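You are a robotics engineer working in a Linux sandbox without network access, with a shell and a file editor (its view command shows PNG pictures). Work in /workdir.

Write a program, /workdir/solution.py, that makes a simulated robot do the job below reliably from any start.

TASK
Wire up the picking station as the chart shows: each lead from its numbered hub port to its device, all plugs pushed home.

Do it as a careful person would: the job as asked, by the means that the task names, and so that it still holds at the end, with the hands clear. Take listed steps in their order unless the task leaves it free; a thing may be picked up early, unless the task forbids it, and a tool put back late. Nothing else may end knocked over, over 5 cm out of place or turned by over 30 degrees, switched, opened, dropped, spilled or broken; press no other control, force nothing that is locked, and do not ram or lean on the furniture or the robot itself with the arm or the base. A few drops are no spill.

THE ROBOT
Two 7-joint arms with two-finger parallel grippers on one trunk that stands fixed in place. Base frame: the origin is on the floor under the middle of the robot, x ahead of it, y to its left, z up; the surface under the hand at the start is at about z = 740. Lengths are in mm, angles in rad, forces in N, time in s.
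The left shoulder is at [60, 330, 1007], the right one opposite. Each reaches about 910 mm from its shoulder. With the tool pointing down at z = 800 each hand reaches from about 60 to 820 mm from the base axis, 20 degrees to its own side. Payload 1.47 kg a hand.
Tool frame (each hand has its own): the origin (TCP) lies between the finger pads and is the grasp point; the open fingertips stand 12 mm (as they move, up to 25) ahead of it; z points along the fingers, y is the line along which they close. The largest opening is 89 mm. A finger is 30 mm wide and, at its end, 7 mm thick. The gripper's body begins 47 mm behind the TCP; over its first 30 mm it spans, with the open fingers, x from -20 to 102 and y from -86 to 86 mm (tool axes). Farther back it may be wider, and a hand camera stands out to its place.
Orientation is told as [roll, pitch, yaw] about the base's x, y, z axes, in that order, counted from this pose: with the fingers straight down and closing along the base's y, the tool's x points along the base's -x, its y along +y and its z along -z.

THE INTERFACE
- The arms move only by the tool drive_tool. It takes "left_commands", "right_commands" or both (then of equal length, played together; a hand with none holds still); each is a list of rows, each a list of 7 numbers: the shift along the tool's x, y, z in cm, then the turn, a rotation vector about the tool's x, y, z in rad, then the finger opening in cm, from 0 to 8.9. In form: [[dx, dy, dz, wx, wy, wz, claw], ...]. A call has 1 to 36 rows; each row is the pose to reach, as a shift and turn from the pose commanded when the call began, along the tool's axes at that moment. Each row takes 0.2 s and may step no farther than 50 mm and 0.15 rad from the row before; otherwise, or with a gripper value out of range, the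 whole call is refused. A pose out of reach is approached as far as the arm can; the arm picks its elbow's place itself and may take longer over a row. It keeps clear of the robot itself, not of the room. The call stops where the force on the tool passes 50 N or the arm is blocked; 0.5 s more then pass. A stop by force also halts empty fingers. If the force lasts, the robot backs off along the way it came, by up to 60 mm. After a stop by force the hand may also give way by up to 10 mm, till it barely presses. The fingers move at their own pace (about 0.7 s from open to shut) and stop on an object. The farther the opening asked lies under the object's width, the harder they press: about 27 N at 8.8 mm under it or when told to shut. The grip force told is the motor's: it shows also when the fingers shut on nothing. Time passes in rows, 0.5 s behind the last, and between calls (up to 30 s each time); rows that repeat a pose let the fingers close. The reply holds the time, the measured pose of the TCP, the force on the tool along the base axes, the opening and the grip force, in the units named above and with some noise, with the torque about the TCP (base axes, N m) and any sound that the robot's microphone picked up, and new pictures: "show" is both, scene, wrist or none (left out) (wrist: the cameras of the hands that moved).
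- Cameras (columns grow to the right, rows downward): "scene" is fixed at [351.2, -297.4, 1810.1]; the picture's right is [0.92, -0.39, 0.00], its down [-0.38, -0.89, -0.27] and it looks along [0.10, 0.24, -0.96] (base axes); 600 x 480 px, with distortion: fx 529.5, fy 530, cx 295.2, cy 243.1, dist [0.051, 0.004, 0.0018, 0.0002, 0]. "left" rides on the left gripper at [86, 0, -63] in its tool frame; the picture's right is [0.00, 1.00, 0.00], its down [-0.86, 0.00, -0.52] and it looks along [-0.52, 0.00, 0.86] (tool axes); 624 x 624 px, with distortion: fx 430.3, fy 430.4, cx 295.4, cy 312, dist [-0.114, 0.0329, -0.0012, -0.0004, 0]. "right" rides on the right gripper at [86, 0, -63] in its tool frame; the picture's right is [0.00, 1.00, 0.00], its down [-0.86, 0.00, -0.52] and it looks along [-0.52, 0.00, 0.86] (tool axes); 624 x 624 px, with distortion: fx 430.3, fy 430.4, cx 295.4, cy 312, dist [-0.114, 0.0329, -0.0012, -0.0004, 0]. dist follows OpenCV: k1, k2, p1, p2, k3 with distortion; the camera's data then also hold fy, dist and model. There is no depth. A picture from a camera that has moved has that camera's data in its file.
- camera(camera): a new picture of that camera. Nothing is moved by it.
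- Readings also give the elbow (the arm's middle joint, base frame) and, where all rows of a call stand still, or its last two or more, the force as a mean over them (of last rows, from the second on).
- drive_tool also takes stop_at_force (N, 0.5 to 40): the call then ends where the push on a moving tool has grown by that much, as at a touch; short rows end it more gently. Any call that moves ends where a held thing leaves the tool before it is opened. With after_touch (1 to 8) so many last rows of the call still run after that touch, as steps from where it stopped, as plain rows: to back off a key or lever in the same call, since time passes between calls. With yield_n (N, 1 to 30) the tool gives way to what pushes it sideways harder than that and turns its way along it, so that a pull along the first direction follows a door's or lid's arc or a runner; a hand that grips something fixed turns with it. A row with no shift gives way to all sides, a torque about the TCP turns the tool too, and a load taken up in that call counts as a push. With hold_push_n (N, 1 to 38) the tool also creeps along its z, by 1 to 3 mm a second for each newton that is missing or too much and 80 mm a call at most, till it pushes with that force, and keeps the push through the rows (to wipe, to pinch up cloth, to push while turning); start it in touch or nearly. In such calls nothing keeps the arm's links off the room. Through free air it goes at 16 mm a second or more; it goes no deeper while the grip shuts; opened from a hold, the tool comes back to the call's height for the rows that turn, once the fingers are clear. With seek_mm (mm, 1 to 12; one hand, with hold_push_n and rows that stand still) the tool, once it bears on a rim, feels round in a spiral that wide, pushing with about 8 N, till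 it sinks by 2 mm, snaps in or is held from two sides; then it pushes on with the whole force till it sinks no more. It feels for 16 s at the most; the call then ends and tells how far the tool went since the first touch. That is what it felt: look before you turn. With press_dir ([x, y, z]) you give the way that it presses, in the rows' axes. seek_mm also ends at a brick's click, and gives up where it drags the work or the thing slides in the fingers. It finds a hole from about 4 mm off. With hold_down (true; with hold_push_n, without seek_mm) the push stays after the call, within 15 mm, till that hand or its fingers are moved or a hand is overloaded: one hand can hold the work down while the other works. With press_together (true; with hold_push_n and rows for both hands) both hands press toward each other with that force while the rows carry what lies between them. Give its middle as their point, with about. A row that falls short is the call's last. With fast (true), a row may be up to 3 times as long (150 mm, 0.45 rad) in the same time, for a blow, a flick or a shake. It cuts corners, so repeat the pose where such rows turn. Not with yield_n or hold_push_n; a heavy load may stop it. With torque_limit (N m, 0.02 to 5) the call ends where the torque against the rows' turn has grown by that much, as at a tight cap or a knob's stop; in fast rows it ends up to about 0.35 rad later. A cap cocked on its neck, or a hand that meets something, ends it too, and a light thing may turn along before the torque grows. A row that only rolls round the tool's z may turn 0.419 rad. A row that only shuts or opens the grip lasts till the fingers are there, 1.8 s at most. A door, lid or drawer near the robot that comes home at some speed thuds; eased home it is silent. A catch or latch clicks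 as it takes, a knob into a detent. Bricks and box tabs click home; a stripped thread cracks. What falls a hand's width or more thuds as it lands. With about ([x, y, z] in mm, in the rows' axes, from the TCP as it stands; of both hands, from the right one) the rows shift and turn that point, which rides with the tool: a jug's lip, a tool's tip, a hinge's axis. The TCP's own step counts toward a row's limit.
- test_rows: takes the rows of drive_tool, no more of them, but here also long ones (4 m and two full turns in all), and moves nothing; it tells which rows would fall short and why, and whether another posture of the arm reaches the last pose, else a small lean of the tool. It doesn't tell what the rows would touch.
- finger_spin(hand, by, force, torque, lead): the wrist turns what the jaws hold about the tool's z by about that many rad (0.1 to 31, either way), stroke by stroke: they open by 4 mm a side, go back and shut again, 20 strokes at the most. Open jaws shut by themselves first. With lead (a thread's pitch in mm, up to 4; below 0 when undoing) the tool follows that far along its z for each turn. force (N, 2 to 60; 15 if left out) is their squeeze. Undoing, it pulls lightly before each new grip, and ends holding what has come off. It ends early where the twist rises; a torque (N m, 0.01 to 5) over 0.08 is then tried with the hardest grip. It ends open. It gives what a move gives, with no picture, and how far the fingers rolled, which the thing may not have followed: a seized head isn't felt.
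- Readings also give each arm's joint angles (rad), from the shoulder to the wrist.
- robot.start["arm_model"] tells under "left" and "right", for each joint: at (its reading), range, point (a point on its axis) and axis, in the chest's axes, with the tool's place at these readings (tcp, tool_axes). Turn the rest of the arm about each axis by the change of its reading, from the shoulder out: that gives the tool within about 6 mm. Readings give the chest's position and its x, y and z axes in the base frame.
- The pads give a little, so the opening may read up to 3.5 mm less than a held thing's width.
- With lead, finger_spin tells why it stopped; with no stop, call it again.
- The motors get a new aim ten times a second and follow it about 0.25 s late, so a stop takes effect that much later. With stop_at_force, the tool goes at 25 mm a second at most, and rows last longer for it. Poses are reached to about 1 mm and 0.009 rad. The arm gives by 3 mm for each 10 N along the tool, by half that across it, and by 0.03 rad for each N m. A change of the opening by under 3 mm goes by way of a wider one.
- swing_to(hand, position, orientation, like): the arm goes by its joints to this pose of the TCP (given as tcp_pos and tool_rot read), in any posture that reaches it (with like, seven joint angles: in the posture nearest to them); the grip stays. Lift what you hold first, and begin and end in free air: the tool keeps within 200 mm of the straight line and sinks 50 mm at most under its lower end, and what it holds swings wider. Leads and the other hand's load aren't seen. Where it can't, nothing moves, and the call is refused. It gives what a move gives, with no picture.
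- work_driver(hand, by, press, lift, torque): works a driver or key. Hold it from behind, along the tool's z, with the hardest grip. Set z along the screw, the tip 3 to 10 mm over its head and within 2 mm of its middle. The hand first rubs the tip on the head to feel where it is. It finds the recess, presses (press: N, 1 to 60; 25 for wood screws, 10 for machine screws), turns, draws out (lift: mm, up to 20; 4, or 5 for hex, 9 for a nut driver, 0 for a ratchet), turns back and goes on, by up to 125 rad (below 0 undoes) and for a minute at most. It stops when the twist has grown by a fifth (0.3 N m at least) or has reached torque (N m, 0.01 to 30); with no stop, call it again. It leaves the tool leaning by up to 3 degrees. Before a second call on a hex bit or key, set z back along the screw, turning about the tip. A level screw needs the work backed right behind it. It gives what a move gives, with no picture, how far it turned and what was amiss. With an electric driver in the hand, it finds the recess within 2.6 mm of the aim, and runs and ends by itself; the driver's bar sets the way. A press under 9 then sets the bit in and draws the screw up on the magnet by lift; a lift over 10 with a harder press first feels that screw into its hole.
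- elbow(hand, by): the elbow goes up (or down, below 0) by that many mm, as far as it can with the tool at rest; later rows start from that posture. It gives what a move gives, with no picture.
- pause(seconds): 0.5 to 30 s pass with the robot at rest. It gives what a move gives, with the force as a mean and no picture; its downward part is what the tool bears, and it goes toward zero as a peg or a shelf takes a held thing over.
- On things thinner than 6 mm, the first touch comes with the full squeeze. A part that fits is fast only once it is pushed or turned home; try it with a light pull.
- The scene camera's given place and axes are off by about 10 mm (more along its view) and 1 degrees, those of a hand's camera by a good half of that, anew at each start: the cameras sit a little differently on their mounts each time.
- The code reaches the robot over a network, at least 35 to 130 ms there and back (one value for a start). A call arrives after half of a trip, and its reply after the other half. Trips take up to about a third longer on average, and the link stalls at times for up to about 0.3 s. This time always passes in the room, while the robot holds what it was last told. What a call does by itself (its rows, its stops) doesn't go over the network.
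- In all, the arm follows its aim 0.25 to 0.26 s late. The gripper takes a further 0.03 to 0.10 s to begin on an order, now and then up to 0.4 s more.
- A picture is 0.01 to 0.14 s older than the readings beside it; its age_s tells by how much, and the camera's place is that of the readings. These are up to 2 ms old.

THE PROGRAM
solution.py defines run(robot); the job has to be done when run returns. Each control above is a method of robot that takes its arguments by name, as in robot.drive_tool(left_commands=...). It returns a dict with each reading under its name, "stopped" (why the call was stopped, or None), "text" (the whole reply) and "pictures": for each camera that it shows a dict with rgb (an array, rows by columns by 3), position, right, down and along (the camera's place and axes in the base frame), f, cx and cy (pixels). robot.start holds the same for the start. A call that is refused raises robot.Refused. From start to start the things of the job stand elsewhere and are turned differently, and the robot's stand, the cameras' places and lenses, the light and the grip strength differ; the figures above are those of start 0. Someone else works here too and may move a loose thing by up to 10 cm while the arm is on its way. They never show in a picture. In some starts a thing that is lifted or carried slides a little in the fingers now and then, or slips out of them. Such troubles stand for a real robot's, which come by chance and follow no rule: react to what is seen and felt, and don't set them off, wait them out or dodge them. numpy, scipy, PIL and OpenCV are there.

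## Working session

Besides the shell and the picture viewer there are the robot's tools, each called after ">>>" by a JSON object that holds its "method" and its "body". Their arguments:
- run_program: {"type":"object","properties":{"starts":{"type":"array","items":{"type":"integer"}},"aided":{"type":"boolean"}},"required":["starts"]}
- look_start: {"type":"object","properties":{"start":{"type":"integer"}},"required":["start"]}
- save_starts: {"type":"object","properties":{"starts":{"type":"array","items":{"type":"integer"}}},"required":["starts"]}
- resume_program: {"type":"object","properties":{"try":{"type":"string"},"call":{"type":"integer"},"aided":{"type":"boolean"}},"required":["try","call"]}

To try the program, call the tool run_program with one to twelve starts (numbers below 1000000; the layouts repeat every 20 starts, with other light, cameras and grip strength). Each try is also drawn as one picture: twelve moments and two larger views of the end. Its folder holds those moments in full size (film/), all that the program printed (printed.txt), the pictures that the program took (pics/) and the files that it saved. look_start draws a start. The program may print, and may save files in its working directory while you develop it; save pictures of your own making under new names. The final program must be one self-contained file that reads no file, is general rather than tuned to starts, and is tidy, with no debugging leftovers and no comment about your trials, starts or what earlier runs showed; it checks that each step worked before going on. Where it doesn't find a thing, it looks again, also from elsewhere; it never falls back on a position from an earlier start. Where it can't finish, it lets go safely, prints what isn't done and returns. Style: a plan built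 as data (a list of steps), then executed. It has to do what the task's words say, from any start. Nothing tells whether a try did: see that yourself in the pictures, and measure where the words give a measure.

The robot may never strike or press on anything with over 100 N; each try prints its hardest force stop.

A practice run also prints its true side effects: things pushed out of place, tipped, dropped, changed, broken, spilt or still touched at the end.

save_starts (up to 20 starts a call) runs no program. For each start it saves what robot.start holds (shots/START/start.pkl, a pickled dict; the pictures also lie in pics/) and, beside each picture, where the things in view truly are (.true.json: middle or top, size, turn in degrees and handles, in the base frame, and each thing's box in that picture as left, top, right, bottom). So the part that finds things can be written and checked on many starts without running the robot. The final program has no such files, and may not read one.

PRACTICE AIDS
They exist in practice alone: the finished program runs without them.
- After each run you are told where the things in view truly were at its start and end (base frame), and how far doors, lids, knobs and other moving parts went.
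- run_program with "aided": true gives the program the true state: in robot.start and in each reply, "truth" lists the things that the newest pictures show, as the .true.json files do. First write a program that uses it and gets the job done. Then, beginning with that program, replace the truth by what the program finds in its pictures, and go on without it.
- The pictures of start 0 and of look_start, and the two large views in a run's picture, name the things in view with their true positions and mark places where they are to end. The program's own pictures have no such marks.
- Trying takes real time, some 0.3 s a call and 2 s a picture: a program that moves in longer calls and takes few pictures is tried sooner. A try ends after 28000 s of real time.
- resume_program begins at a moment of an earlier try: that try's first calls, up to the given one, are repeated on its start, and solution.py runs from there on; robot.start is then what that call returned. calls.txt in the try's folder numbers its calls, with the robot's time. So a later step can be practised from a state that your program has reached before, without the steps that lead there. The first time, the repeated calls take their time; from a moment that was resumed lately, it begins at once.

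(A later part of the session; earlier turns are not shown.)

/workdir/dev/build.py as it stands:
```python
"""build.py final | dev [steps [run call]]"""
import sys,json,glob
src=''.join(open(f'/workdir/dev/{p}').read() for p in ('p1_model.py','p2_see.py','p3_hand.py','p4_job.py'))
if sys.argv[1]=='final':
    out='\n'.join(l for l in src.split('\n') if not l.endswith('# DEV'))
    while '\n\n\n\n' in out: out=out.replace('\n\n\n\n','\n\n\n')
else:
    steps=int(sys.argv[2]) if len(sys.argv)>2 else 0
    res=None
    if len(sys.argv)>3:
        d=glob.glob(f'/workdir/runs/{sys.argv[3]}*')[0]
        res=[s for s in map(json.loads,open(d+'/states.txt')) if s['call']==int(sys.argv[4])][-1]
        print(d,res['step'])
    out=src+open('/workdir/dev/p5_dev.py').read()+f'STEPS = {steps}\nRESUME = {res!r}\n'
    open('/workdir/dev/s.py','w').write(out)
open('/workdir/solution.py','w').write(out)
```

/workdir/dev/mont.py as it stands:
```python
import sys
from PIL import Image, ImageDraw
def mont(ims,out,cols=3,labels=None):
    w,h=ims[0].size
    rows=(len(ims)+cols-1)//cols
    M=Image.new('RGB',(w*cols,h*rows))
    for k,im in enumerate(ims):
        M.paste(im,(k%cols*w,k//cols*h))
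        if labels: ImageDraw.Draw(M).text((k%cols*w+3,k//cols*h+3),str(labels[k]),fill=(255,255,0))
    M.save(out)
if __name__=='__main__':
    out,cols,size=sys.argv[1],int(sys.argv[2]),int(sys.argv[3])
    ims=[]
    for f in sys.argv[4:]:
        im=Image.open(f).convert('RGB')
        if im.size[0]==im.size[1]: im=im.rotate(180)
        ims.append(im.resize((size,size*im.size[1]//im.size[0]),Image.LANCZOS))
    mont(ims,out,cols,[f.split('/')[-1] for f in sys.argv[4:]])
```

```bash
cd /workdir; cut -c1-230 runs/006_start0/printed.txt | head -70; ls runs/006_start0/pics | grep png | tr '\n' ' '; head -30 runs/006_start0/calls.txt | cut -c1-200
```

```text
== find_station () call 0 t 0.0
station 8.949971719299903
== calibrate () call 0 t 0.0
calibration [20, 20] [645.35 -49.49 738.8    0.     0.     0.  ] 0.30253818685494593 [-1.7  -0.83  5.04 -0.01  0.01  0.  ] [-2.45 -1.03  7.98 -0.    0.01  0.  ]
calibration [20, 20] [645.35 -49.49 738.8    0.     0.     0.  ] 0.3025360002615969 [-1.7  -0.83  5.04 -0.01  0.01  0.  ] [-2.45 -1.03  7.98 -0.    0.01  0.  ]
calibration [20, 20] [645.35 -49.49 738.8    0.     0.     0.  ] 0.3025368751477515 [-1.7  -0.83  5.04 -0.01  0.01  0.  ] [-2.45 -1.03  7.98 -0.    0.01  0.  ]
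== connect ('red', 'GRIPPER DRIVE') call 12 t 27.1
  overview #14 re[-30.3, 173.2, 6.5]r0.00p0.00h-96m0.14 re[-74.0, 177.2, 6.5]r0.00p0.00h-97m0.15
  close #17 re[-74.7, 178.0, 6.5]r0.00p0.00h-96m0.12 re[-30.7, 174.1, 6.5]r0.00p0.00h-95m0.10 re[-30.7, 174.1, 6.5]r0.00p0.00h-95m0.10 re[-74.7, 178.0, 6.5]r0.00p0.00h-96m0.12 re[-30.7, 174.1, 6.5]r0.00p0.00h-95m0.10 re[-74.7, 178
  others #17 re[-74.7, 178.0, 6.5]r0.00p0.00h-96m0.12
  slide [614.43 124.59 776.8    0.     0.     0.  ] 1.0496945399695572 [-90.81 114.17   6.5 ]
  touch [-0.03 -0.19  0.5   0.    0.    0.  ] [-0.2  1.   0.1]
  slid [-0.6  0.3 -7.3  0.  -0.  -0. ] [0.2 0.8 0.2] None
  overview #23 re[-42.6, 162.2, 6.5]r0.00p0.00h-98m0.15 re[-74.4, 177.6, 6.5]r0.00p0.00h-97m0.15
  close #26 re[-74.6, 178.0, 6.5]r0.00p0.00h-95m0.12 re[-42.7, 162.8, 6.5]r0.00p0.00h-98m0.10 re[-42.7, 162.8, 6.5]r0.00p0.00h-98m0.10 re[-74.6, 178.0, 6.5]r0.00p0.00h-95m0.12 re[-42.7, 162.8, 6.5]r0.00p0.00h-98m0.10 re[-74.6, 178
  others #26 re[-74.6, 178.0, 6.5]r0.00p0.00h-95m0.12
  slide [602.53 113.3  776.8    0.     0.     0.  ] 1.021137782124979 [-92.72 102.89   6.5 ]
  touch [-0.03  0.2   0.4  -0.    0.    0.  ] [-1.1  0.3  0.8]
  slid [ 0.1 -0.2 -9.2  0.  -0.   0. ] [0.5 0.5 0.1] None
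  overview #32 re[-47.1, 157.1, 6.5]r0.00p0.00h-101m0.14 re[-74.5, 177.2, 6.5]r0.00p0.00h-96m0.14
  close #35 re[-74.8, 178.2, 6.5]r0.00p0.00h-95m0.12 re[-47.3, 158.1, 6.5]r0.00p0.00h-100m0.10 re[-47.4, 158.1, 6.5]r0.00p0.00h-100m0.10 re[-74.8, 178.2, 6.5]r0.00p0.00h-95m0.12 re[-47.4, 158.1, 6.5]r0.00p0.00h-100m0.10 re[-74.8, 
  others #35 re[-74.8, 178.2, 6.5]r0.00p0.00h-95m0.12
  slide [601.84 108.56 776.8    0.     0.     0.  ] 1.223350309409878 [-97.41  98.14   6.5 ]
  touch [-1.04 -0.06  0.5   0.   -0.    0.  ] [ 0.  -0.2  0. ]
  slid [ 0.1 -0.5 -8.9  0.   0.   0. ] [ 0.3  0.  -0.1] None
  overview #41 re[-53.4, 152.6, 6.5]r0.00p0.00h-101m0.12 re[-74.5, 177.4, 6.5]r0.00p0.00h-96m0.14
  close #44 re[-74.6, 177.9, 6.5]r0.00p0.00h-95m0.11 re[-53.3, 153.2, 6.5]r0.00p0.00h-100m0.10 re[-53.3, 153.2, 6.5]r0.00p0.00h-100m0.10 re[-74.6, 177.9, 6.5]r0.00p0.00h-95m0.11 re[-53.3, 153.2, 6.5]r0.00p0.00h-100m0.10 re[-74.6, 
  others #44 re[-74.6, 177.9, 6.5]r0.00p0.00h-95m0.11
  slide [599.9  103.64 776.8    0.     0.     0.  ] 1.6884874578755174 [-93.35 103.22   6.5 ]
  touch [ 0.1  -0.04  0.4   0.    0.    0.  ] [0.2 0.3 0.2]
  slid [-0.1  0.6 -7.1  0.  -0.   0. ] [-1.   1.  -0.2] None
  overview #50 re[-74.7, 176.1, 6.5]r0.00p0.00h-93m0.16 re[-57.1, 151.0, 6.5]r0.00p0.00h-103m0.17
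  close #53 re[-75.2, 177.2, 6.5]r0.00p0.00h-92m0.11 re[-57.4, 151.6, 6.5]r0.00p0.00h-101m0.10 re[-57.4, 151.6, 6.5]r0.00p0.00h-101m0.10 re[-75.2, 177.2, 6.5]r0.00p0.00h-92m0.11 re[-57.4, 151.6, 6.5]r0.00p0.00h-101m0.10 re[-75.2, 
  others #53 re[-75.2, 177.2, 6.5]r0.00p0.00h-92m0.11
  slide [595.8  102.04 776.8    0.     0.     0.  ] 1.6769277215715093 [-97.45 101.62   6.5 ]
  touch [ 0.6   0.56  0.5   0.    0.   -0.  ] [-0.5  0.   0.1]
  slid [ 0.2 -0.5 -6.6  0.   0.   0. ] [-0.4 -0.5  0.3] None
  overview #59 re[-74.9, 175.8, 6.5]r0.00p0.00h-92m0.16 re[-61.3, 149.4, 6.5]r0.00p0.00h-104m0.19
  close #62 re[-61.6, 150.4, 6.5]r0.00p0.00h-102m0.15 re[-75.3, 176.9, 6.5]r0.00p0.00h-92m0.16 re[-75.3, 176.9, 6.5]r0.00p0.00h-92m0.16 re[-61.6, 150.4, 6.5]r0.00p0.00h-102m0.15 re[-61.6, 150.4, 6.5]r0.00p0.00h-102m0.15 re[-75.3, 
  others #62 re[-75.3, 176.9, 6.5]r0.00p0.00h-92m0.16
  slide [581.94  93.01 776.8    0.     0.     7.64] 1.2365359895473054 [-91.64 110.42   6.5 ]
  touch [-0.24 -0.11  0.5  -0.    0.    0.  ] [ 0.4 -0.2  0.7]
  slid [-0.2  0.2 -3.6 -0.  -0.  -0. ] [-0.1 -0.9  0.6] None
  overview #67 re[-66.7, 145.5, 6.5]r0.00p0.00h-106m0.21 re[-80.9, 168.1, 6.5]r0.00p0.00h-92m0.21
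  close #70 re[-66.5, 146.1, 6.5]r0.00p0.00h-104m0.16 re[-81.2, 169.1, 6.5]r0.00p0.00h-92m0.16 re[-66.5, 146.1, 6.5]r0.00p0.00h-104m0.16 re[-81.2, 169.1, 6.5]r0.00p0.00h-92m0.16 re[-66.5, 146.1, 6.5]r0.00p0.00h-104m0.16 re[-81.2, 
  others #70 re[-81.2, 169.1, 6.5]r0.00p0.00h-92m0.16
  slide [582.57  95.58 776.8    0.     0.     7.61] 0.509390931337329 [-96.55 106.13   6.5 ]
  touch [ 1.03  1.02  0.6   0.   -0.    0.  ] [-0.6  0.8 -0.4]
  slid [ 0.1 -0.4 -1.  -0.   0.   0. ] [-0.3  0.6  0. ] None
  overview #75 re[-71.7, 137.1, 6.5]r0.00p0.00h-107m0.20 re[-84.6, 163.3, 6.5]r0.00p0.00h-94m0.21
  close #78 re[-71.7, 138.2, 6.5]r0.00p0.00h-106m0.14 re[-85.0, 164.5, 6.5]r0.00p0.00h-93m0.15 re[-71.7, 138.2, 6.5]r0.00p0.00h-106m0.14 re[-85.0, 164.5, 6.5]r0.00p0.00h-93m0.15 re[-71.7, 138.2, 6.5]r0.00p0.00h-106m0.14 re[-85.0, 
  others #78 re[-85.0, 164.5, 6.5]r0.00p0.00h-93m0.15
  grip left [572.83  86.4  769.74   0.     0.32  -1.85] 22 270.13 266.96 False
  grip right [572.83  86.4  769.74   0.     0.32  -1.85] 22 270.83 266.96 False
  slide [576.22  83.73 776.8    0.     0.     7.57] 0.7920655629190653 [-101.77   98.27    6.5 ]
  touch [ 1.08 -0.53  0.3   0.    0.    0.  ] [0.3 1.2 0. ]
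  slid [-0.1  0.2 -2.1  0.   0.   0. ] [ 0.1  0.5 -0.7] None
  overview #83 re[-75.7, 132.1, 6.5]r0.00p0.00h-109m0.19 re[-88.1, 158.4, 6.5]r0.00p0.00h-95m0.21
  close #86 re[-75.9, 132.9, 6.5]r0.00p0.00h-107m0.14 re[-88.4, 159.5, 6.5]r0.00p0.00h-93m0.14 re[-88.4, 159.5, 6.5]r0.00p0.00h-93m0.14 re[-75.9, 132.9, 6.5]r0.00p0.00h-107m0.14 re[-75.9, 132.9, 6.5]r0.00p0.00h-107m0.14 re[-88.4, 
  others #86 re[-88.4, 159.5, 6.5]r0.00p0.00h-93m0.14
  grip left [568.59  81.05 769.74   0.     0.32  -1.87] 22 276.5 273.33 False
  grip right [568.59  81.05 769.74   0.     0.32  -1.87] 22 277.2 273.33 False
  grip left [572.15  92.6  770.97   0.     0.17   1.27] 22 473.02 470.5 True
  slide [573.11  82.13 776.8    0.     0.     7.55] 0.5051249126703659 [-95.96 102.89   6.5 ]
  touch [ 0.69  0.27  0.6  -0.   -0.    0.  ] [-0.1  0.4  0.8]
  slid [ 0.7 -0.1  0.3 -0.  -0.   0. ] [1.1 0.1 3.2] None
== connect ('red', 'HUB 1') call 90 t 244.2
  overview #91 re[-80.5, 125.8, 6.5]r0.00p0.00h-109m0.20 re[-92.5, 152.7, 6.5]r0.00p0.00h-96m0.20
  close #94 re[-80.5, 126.7, 6.5]r0.00p0.00h-108m0.13 re[-92.6, 153.8, 6.5]r0.00p0.00h-94m0.15 re[-80.5, 126.7, 6.5]r0.00p0.00h-108m0.13 re[-92.6, 153.8, 6.5]r0.00p0.00h-94m0.15 re[-80.5, 126.7, 6.5]r0.00p0.00h-108m0.13 re[-92.6, 
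  others #94 re[-92.6, 153.8, 6.5]r0.00p0.00h-94m0.15
000_left.png 000_right.png 000_scene.png 002_left.png 004_left.png 005_left.png 006_left.png 008_left.png 010_right.png 012_right.png 013_right.png 014_right.png 016_right.png 019_left.png 020_left.png 022_left.png 023_left.png 027_left.png 032_left.png 033_left.png 035_left.png 036_left.png 040_left.png 045_left.png 046_left.png 048_left.png 049_left.png 053_left.png 058_left.png 059_left.png 060_left.png 062_left.png 066_left.png 070_left.png 071_left.png 072_left.png 073_left.png 077_left.png 081_left.png 083_left.png 084_left.png 085_left.png 089_left.png 091_left.png 093_left.png 094_left.png 095_left.png 099_left.png 101_left.png 103_left.png 104_left.png 105_left.png 109_left.png 111_left.png 112_left.png 114_left.png 115_left.png 118_left.png 121_left.png 122_left.png 123_left.png 124_left.png 128_left.png 130_left.png 131_left.png 133_left.png 134_left.png 137_left.png 139_left.png 141_left.png 142_left.png 143_left.png 146_left.png 149_left.png 150_left.png 151_left.png 152_left.png 156_left.png 158_left.png 159_left.png 160_left.png 161_left.png 165_left.png 167_left.png 168_left.png 169_left.png 170_left.png 174_left.png 176_left.png 177_left.png 178_left.png 179_left.png 184_right.png 187_left.png 188_left.png 190_left.png 191_left.png 195_right.png 199_left.png 200_left.png 201_left.png 202_left.png 207_right.png 1 2.8 s drive_tool
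2 5.4 s drive_tool
3 7.2 s drive_tool
4 9.3 s drive_tool
5 11.6 s drive_tool
6 13.4 s drive_tool
7 16.2 s drive_tool
8 19.1 s drive_tool
9 21.0 s drive_tool
10 23.2 s drive_tool
11 25.2 s drive_tool
12 27.1 s drive_tool
13 30.3 s drive_tool
14 34.0 s drive_tool
15 37.7 s drive_tool
16 39.2 s drive_tool
17 40.4 s drive_tool
18 44.9 s drive_tool
19 47.6 s drive_tool
20 51.6 s drive_tool
21 53.3 s drive_tool
22 58.3 s drive_tool
23 59.7 s drive_tool
24 63.7 s drive_tool
25 65.2 s drive_tool
26 66.4 s drive_tool
27 71.2 s drive_tool
28 73.9 s drive_tool
29 77.6 s drive_tool
30 79.4 s drive_tool
```

```bash
cd /workdir/dev; python3 mont.py ../v/a.png 4 400 ../runs/006_start0/pics/0{19,20,22,23,27,32}_left.png ../runs/006_start0/pics/{002_left,008_left}.png; python3 build.py dev 2
```

```text
(no output)
```

View /workdir/v/a.png

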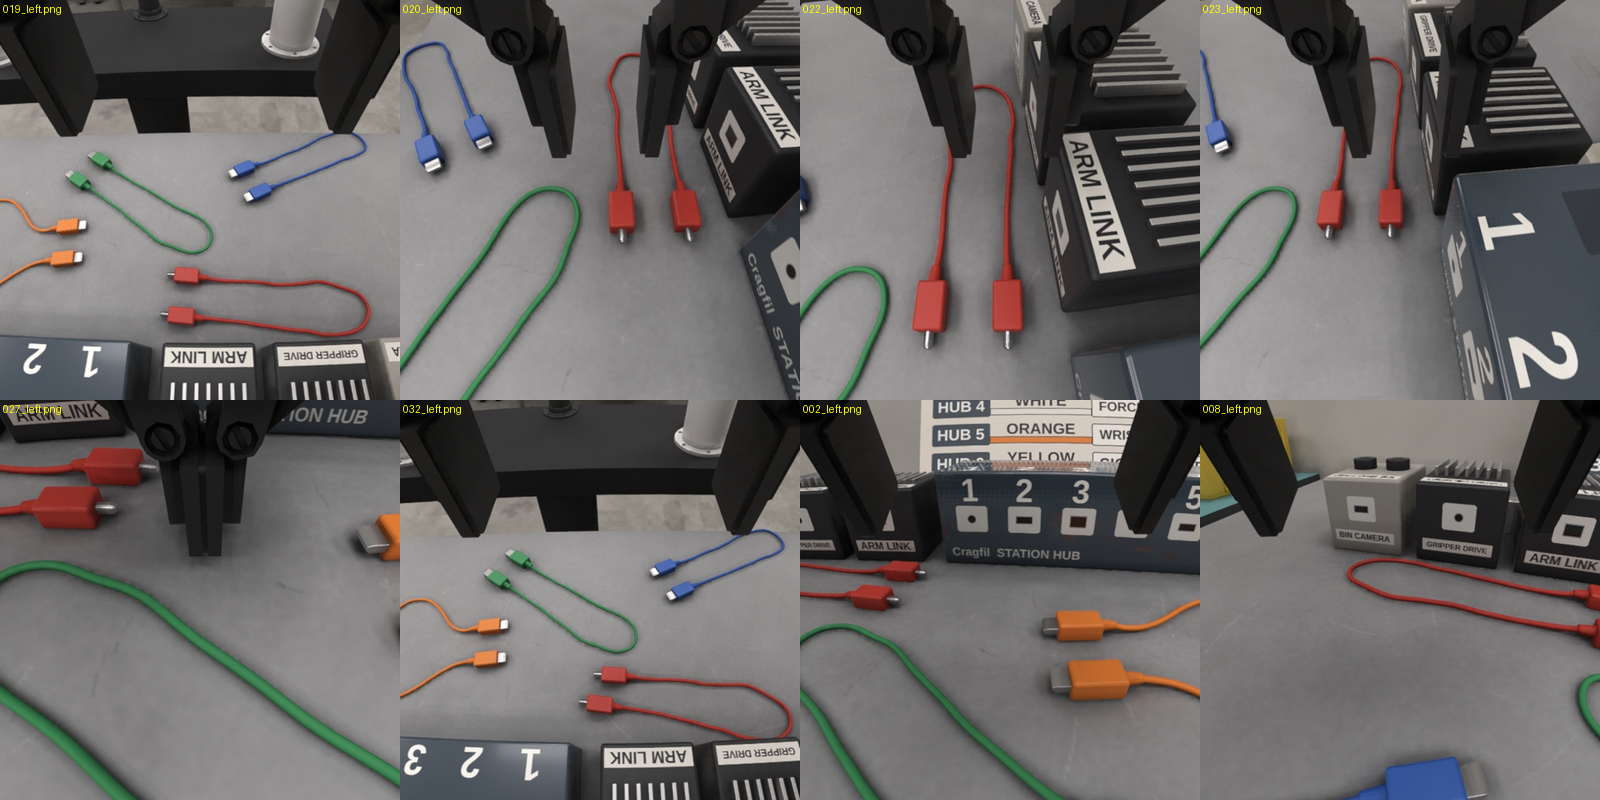

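>>> {"method": "run_program", "body": {"starts": [6,7,10,3]}}

```text
start 6: the program ran to its end; ended at 26 s after 14 calls; force stops 0; side effects: none; picture: runs/007_start6/film.png
truly, at the start (base frame, mm): blue lead middle [292.0, 169.0, 744.0]; blue plug middle [233.0, 60.0, 746.0], turned 158.0 degrees; blue plug middle [260.0, 60.0, 746.0], turned 153.0 degrees; red lead middle [353.0, 234.0, 743.0]; red plug middle [335.0, 115.0, 747.0], turned 180.0 degrees; red plug middle [372.0, 116.0, 746.0], turned 180.0 degrees; green lead middle [230.0, -113.0, 742.0]; green plug middle [249.0, -234.0, 746.0], turned -161.0 degrees; green plug middle [291.0, -220.0, 746.0], turned -161.0 degrees; orange lead middle [332.0, -197.0, 742.0]; orange plug middle [333.0, -74.0, 746.0], turned -26.0 degrees; orange plug middle [373.0, -93.0, 746.0], turned -26.0 degrees; white lead middle [312.0, -444.0, 742.0]; white plug middle [266.0, -329.0, 746.0], turned 11.0 degrees; white plug middle [310.0, -321.0, 746.0], turned 11.0 degrees; yellow lead middle [422.0, -388.0, 742.0]
truly, at the end (base frame, mm): blue lead middle [292.0, 169.0, 744.0]; blue plug middle [233.0, 60.0, 746.0], turned 158.0 degrees; blue plug middle [260.0, 60.0, 746.0], turned 153.0 degrees; red lead middle [353.0, 234.0, 743.0]; red plug middle [335.0, 115.0, 747.0], turned 180.0 degrees; red plug middle [372.0, 116.0, 746.0], turned 180.0 degrees; green lead middle [230.0, -113.0, 742.0]; green plug middle [291.0, -220.0, 746.0], turned -161.0 degrees; orange lead middle [332.0, -197.0, 742.0]; orange plug middle [333.0, -74.0, 746.0], turned -26.0 degrees; orange plug middle [373.0, -93.0, 746.0], turned -26.0 degrees; white lead middle [312.0, -444.0, 742.0]; white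 plug middle [310.0, -321.0, 746.0], turned 11.0 degrees; yellow lead middle [422.0, -388.0, 742.0]; yellow plug middle [396.0, -270.0, 746.0], turned 2.0 degrees; yellow plug middle [440.0, -269.0, 746.0], turned 2.0 degrees
== find_station () call 0 t 0.0
station 2.0
station 2.0
station 4.9976211617155535
   ! 2 ["right hand out of reach, approached as far as the arm can: row 8 (row 8: the arm would meet the robot's body; short by 22.0 mm and 0.035 rad)"]
station 8.992238394984387
== calibrate () call 2 t 4.7
   ! 3 ["right hand out of reach, approached as far as the arm can: row 1 (row 1: the arm would meet the robot's body; short by 10.0 mm and 0.052 rad)"]
   ! 10 ["right hand out of reach, approached as far as the arm can: row 1 (row 1: the arm would meet the robot's body; short by 34.0 mm and 0.035 rad)"]
   ! 13 ['right hand out of reach, approached as far as the arm can: row 4 (row 4: joint 2, 7 at its end (1 is at the shoulder); short by 7.0 mm and 0.087 rad)']
   ! 14 ["right hand out of reach, approached as far as the arm can: row 4 (row 4: the arm would meet the robot's body; short by 28.0 mm and 0.07 rad)"]
calibration [16, 22] [ 494.18 -100.08  739.57    0.      0.     -0.  ] 0.13815465489216194 [ 0.89  1.8   0.25 -0.    0.    0.  ] [-5.45  2.33 -2.28  0.01 -0.   -0.  ]
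calibration [16, 22] [ 494.18 -100.08  739.57    0.      0.     -0.  ] 0.1381546461847165 [ 0.89  1.8   0.25 -0.    0.    0.  ] [-5.45  2.33 -2.28  0.01 -0.   -0.  ]
calibration [16, 22] [ 494.18 -100.08  739.57    0.      0.     -0.  ] 0.13815401810202843 [ 0.89  1.8   0.25 -0.    0.    0.  ] [-5.45  2.33 -2.28  0.01 -0.   -0.  ]
Not done: the red lead is not plugged into HUB 1
Not done: the red lead is not plugged into GRIPPER DRIVE
Not done: the blue lead is not plugged into HUB 2
Not done: the blue lead is not plugged into BIN CAMERA
Not done: the green lead is not plugged into HUB 3
Not done: the green lead is not plugged into ARM LINK
Not done: the white lead is not plugged into HUB 4
Not done: the white lead is not plugged into FORCE SENSOR
Not done: the orange lead is not plugged into HUB 5
Not done: the orange lead is not plugged into WRIST CAMERA
Not done: the yellow lead is not plugged into HUB 6
Not done: the yellow lead is not plugged into SIGNAL LAMP

start 7: the program ran to its end; ended at 29 s after 14 calls; force stops 0; side effects: none; picture: runs/007_start7/film.png
truly, at the start (base frame, mm): blue lead middle [295.0, 205.0, 742.0]; blue plug middle [240.0, 97.0, 746.0], turned 164.0 degrees; blue plug middle [283.0, 85.0, 746.0], turned 164.0 degrees; red lead middle [454.0, 235.0, 742.0]; red plug middle [405.0, 127.0, 746.0], turned 162.0 degrees; red plug middle [447.0, 113.0, 746.0], turned 162.0 degrees; green lead middle [223.0, -67.0, 742.0]; green plug middle [235.0, -189.0, 746.0], turned -164.0 degrees; green plug middle [277.0, -177.0, 746.0], turned -165.0 degrees; orange lead middle [327.0, -131.0, 742.0]; orange plug middle [327.0, -11.0, 746.0], turned -10.0 degrees; orange plug middle [370.0, -18.0, 746.0], turned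 -10.0 degrees; white lead middle [296.0, -383.0, 742.0]; white plug middle [264.0, -264.0, 746.0], turned 4.0 degrees; white plug middle [308.0, -261.0, 746.0], turned 4.0 degrees; yellow lead middle [448.0, -414.0, 742.0]
truly, at the end (base frame, mm): blue lead middle [295.0, 205.0, 742.0]; red lead middle [454.0, 235.0, 742.0]; red plug middle [405.0, 127.0, 746.0], turned 162.0 degrees; red plug middle [447.0, 113.0, 746.0], turned 162.0 degrees; green lead middle [223.0, -67.0, 742.0]; green plug middle [235.0, -189.0, 746.0], turned -164.0 degrees; green plug middle [277.0, -177.0, 746.0], turned -165.0 degrees; orange lead middle [327.0, -131.0, 742.0]; white lead middle [296.0, -383.0, 742.0]; white plug middle [264.0, -264.0, 746.0], turned 4.0 degrees; white plug middle [308.0, -261.0, 746.0], turned 4.0 degrees; yellow lead middle [448.0, -414.0, 742.0]; yellow plug middle [406.0, -303.0, 746.0], turned 14.0 degrees; yellow plug middle [449.0, -292.0, 746.0], turned 14.0 degrees; insulating tape middle [765.0, -520.0, 749.0], turned -90.0 degrees
== find_station () call 0 t 0.0
station 3.9996508092732137
station 3.9953454365395107
station 4.991322966250805
station 7.951571565353653
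== calibrate () call 2 t 3.8
calibration [19, 19] [ 494.41 -100.48  739.57    0.      0.      0.  ] 0.17863316431171938 [ 5.21  2.15 -2.8   0.01  0.   -0.01] [ 1.53  0.06 -4.99  0.01  0.   -0.01]
calibration [20, 19] [ 494.41 -100.48  739.58    0.      0.      0.  ] 0.1672495118457391 [ 5.26  2.13 -2.79  0.01  0.   -0.01] [ 1.52  0.06 -5.    0.01  0.   -0.01]
calibration [20, 19] [ 494.41 -100.48  739.58    0.      0.      0.  ] 0.1672480092247497 [ 5.26  2.13 -2.79  0.01  0.   -0.01] [ 1.52  0.06 -5.    0.01  0.   -0.01]
Not done: the red lead is not plugged into HUB 1
Not done: the red lead is not plugged into GRIPPER DRIVE
Not done: the blue lead is not plugged into HUB 2
Not done: the blue lead is not plugged into BIN CAMERA
Not done: the green lead is not plugged into HUB 3
Not done: the green lead is not plugged into ARM LINK
Not done: the white lead is not plugged into HUB 4
Not done: the white lead is not plugged into FORCE SENSOR
Not done: the orange lead is not plugged into HUB 5
Not done: the orange lead is not plugged into WRIST CAMERA
Not done: the yellow lead is not plugged into HUB 6
Not done: the yellow lead is not plugged into SIGNAL LAMP

start 10: the program ran to its end; ended at 26 s after 12 calls; force stops 0; side effects: none; picture: runs/007_start10/film.png
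truly, at the start (base frame, mm): blue lead middle [396.0, 282.0, 742.0]; blue plug middle [341.0, 175.0, 746.0], turned 163.0 degrees; blue plug middle [383.0, 162.0, 746.0], turned 163.0 degrees; red lead middle [515.0, 245.0, 742.0]; red plug middle [540.0, 127.0, 746.0], turned -158.0 degrees; red plug middle [580.0, 144.0, 746.0], turned -158.0 degrees; green lead middle [377.0, 55.0, 742.0]; green plug middle [347.0, -64.0, 746.0], turned 176.0 degrees; green plug middle [391.0, -67.0, 746.0], turned 176.0 degrees; orange lead middle [533.0, -97.0, 742.0]; orange plug middle [499.0, 19.0, 746.0], turned 6.0 degrees; orange plug middle [543.0, 23.0, 746.0], turned 6.0 degrees; white lead middle [376.0, -369.0, 742.0]; white plug middle [359.0, -247.0, 746.0], turned -2.0 degrees; white plug middle [403.0, -249.0, 746.0], turned -2.0 degrees; yellow lead middle [546.0, -303.0, 742.0]
truly, at the end (base frame, mm): blue lead middle [396.0, 282.0, 742.0]; red lead middle [515.0, 245.0, 742.0]; red plug middle [540.0, 127.0, 746.0], turned -158.0 degrees; red plug middle [580.0, 144.0, 746.0], turned -158.0 degrees; orange lead middle [533.0, -97.0, 742.0]; white lead middle [376.0, -369.0, 742.0]; white plug middle [403.0, -249.0, 746.0], turned -2.0 degrees; yellow lead middle [546.0, -303.0, 742.0]; yellow plug middle [474.0, -210.0, 746.0], turned 34.0 degrees; yellow plug middle [510.0, -186.0, 746.0], turned 34.0 degrees; insulating tape middle [865.0, -420.0, 749.0], turned -90.0 degrees
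== find_station () call 0 t 0.0
station 8.982984525768478
== calibrate () call 0 t 0.0
calibration [19, 19] [594.94  -0.53 738.96   0.     0.     0.  ] 0.207662509122315 [ 7.82  5.84 -0.72 -0.   -0.01  0.  ] [ 2.7  -0.12 -4.6  -0.01  0.    0.  ]
calibration [20, 19] [594.95  -0.52 738.97   0.     0.     0.  ] 0.20480950691953126 [ 7.81  5.85 -0.71 -0.   -0.01  0.  ] [ 2.74 -0.13 -4.61 -0.01  0.    0.  ]
calibration [20, 19] [594.95  -0.52 738.97   0.     0.     0.  ] 0.20480664146333538 [ 7.81  5.85 -0.71 -0.   -0.01  0.  ] [ 2.74 -0.13 -4.61 -0.01  0.    0.  ]
Not done: the red lead is not plugged into HUB 1
Not done: the red lead is not plugged into GRIPPER DRIVE
Not done: the blue lead is not plugged into HUB 2
Not done: the blue lead is not plugged into BIN CAMERA
Not done: the green lead is not plugged into HUB 3
Not done: the green lead is not plugged into ARM LINK
Not done: the white lead is not plugged into HUB 4
Not done: the white lead is not plugged into FORCE SENSOR
Not done: the orange lead is not plugged into HUB 5
Not done: the orange lead is not plugged into WRIST CAMERA
Not done: the yellow lead is not plugged into HUB 6
Not done: the yellow lead is not plugged into SIGNAL LAMP

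start 3: the program ran to its end; ended at 27 s after 12 calls; force stops 0; side effects: none; picture: runs/007_start3/film.png
truly, at the start (base frame, mm): blue lead middle [436.0, 347.0, 744.0]; blue plug middle [364.0, 250.0, 747.0], turned 152.0 degrees; blue plug middle [405.0, 230.0, 746.0], turned 156.0 degrees; red lead middle [489.0, 405.0, 742.0]; red plug middle [499.0, 282.0, 746.0], turned -164.0 degrees; red plug middle [541.0, 299.0, 746.0], turned -163.0 degrees; green lead middle [360.0, 182.0, 742.0]; green plug middle [331.0, 63.0, 746.0], turned 177.0 degrees; green plug middle [375.0, 61.0, 746.0], turned 177.0 degrees; orange lead middle [504.0, 26.0, 742.0]; orange plug middle [534.0, 142.0, 746.0], turned -25.0 degrees; orange plug middle [574.0, 124.0, 746.0], turned -25.0 degrees; white lead middle [393.0, -187.0, 742.0]; white plug middle [346.0, -73.0, 746.0], turned 12.0 degrees; white plug middle [389.0, -63.0, 746.0], turned 12.0 degrees; yellow lead middle [430.0, -295.0, 743.0]
truly, at the end (base frame, mm): blue lead middle [436.0, 347.0, 744.0]; blue plug middle [364.0, 250.0, 747.0], turned 152.0 degrees; blue plug middle [405.0, 230.0, 746.0], turned 156.0 degrees; red lead middle [489.0, 405.0, 742.0]; red plug middle [499.0, 282.0, 746.0], turned -164.0 degrees; red plug middle [541.0, 299.0, 746.0], turned -163.0 degrees; green lead middle [360.0, 182.0, 742.0]; green plug middle [331.0, 63.0, 746.0], turned 177.0 degrees; green plug middle [375.0, 61.0, 746.0], turned 177.0 degrees; orange lead middle [504.0, 26.0, 742.0]; orange plug middle [534.0, 142.0, 746.0], turned -25.0 degrees; orange plug middle [574.0, 124.0, 746.0], turned -25.0 degrees; white lead middle [393.0, -187.0, 742.0]; white plug middle [389.0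, -63.0, 746.0], turned 12.0 degrees; yellow lead middle [430.0, -295.0, 743.0]; yellow plug middle [458.0, -184.0, 747.0], turned -21.0 degrees
== find_station () call 0 t 0.0
station 5.999247911910876
== calibrate () call 0 t 0.0
calibration [19, 11] [594.34  49.91 739.35   0.     0.     0.  ] 0.09418166234939918 [-2.35  6.26 -1.17  0.    0.   -0.  ] [-1.08 -9.81  2.5   0.01 -0.   -0.  ]
calibration [19, 21] [594.45  49.56 739.62   0.     0.     0.  ] 0.13212663539735559 [-2.78  6.34 -1.45  0.    0.   -0.  ] [-0.85 -9.    2.26  0.01 -0.   -0.  ]
calibration [19, 21] [594.45  49.56 739.62   0.     0.     0.  ] 0.13212856512151916 [-2.78  6.34 -1.45  0.    0.   -0.  ] [-0.85 -9.    2.26  0.01 -0.   -0.  ]
Not done: the red lead is not plugged into HUB 1
Not done: the red lead is not plugged into GRIPPER DRIVE
Not done: the blue lead is not plugged into HUB 2
Not done: the blue lead is not plugged into BIN CAMERA
Not done: the green lead is not plugged into HUB 3
Not done: the green lead is not plugged into ARM LINK
Not done: the white lead is not plugged into HUB 4
Not done: the white lead is not plugged into FORCE SENSOR
Not done: the orange lead is not plugged into HUB 5
Not done: the orange lead is not plugged into WRIST CAMERA
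Not done: the yellow lead is not plugged into HUB 6
Not done: the yellow lead is not plugged into SIGNAL LAMP
```

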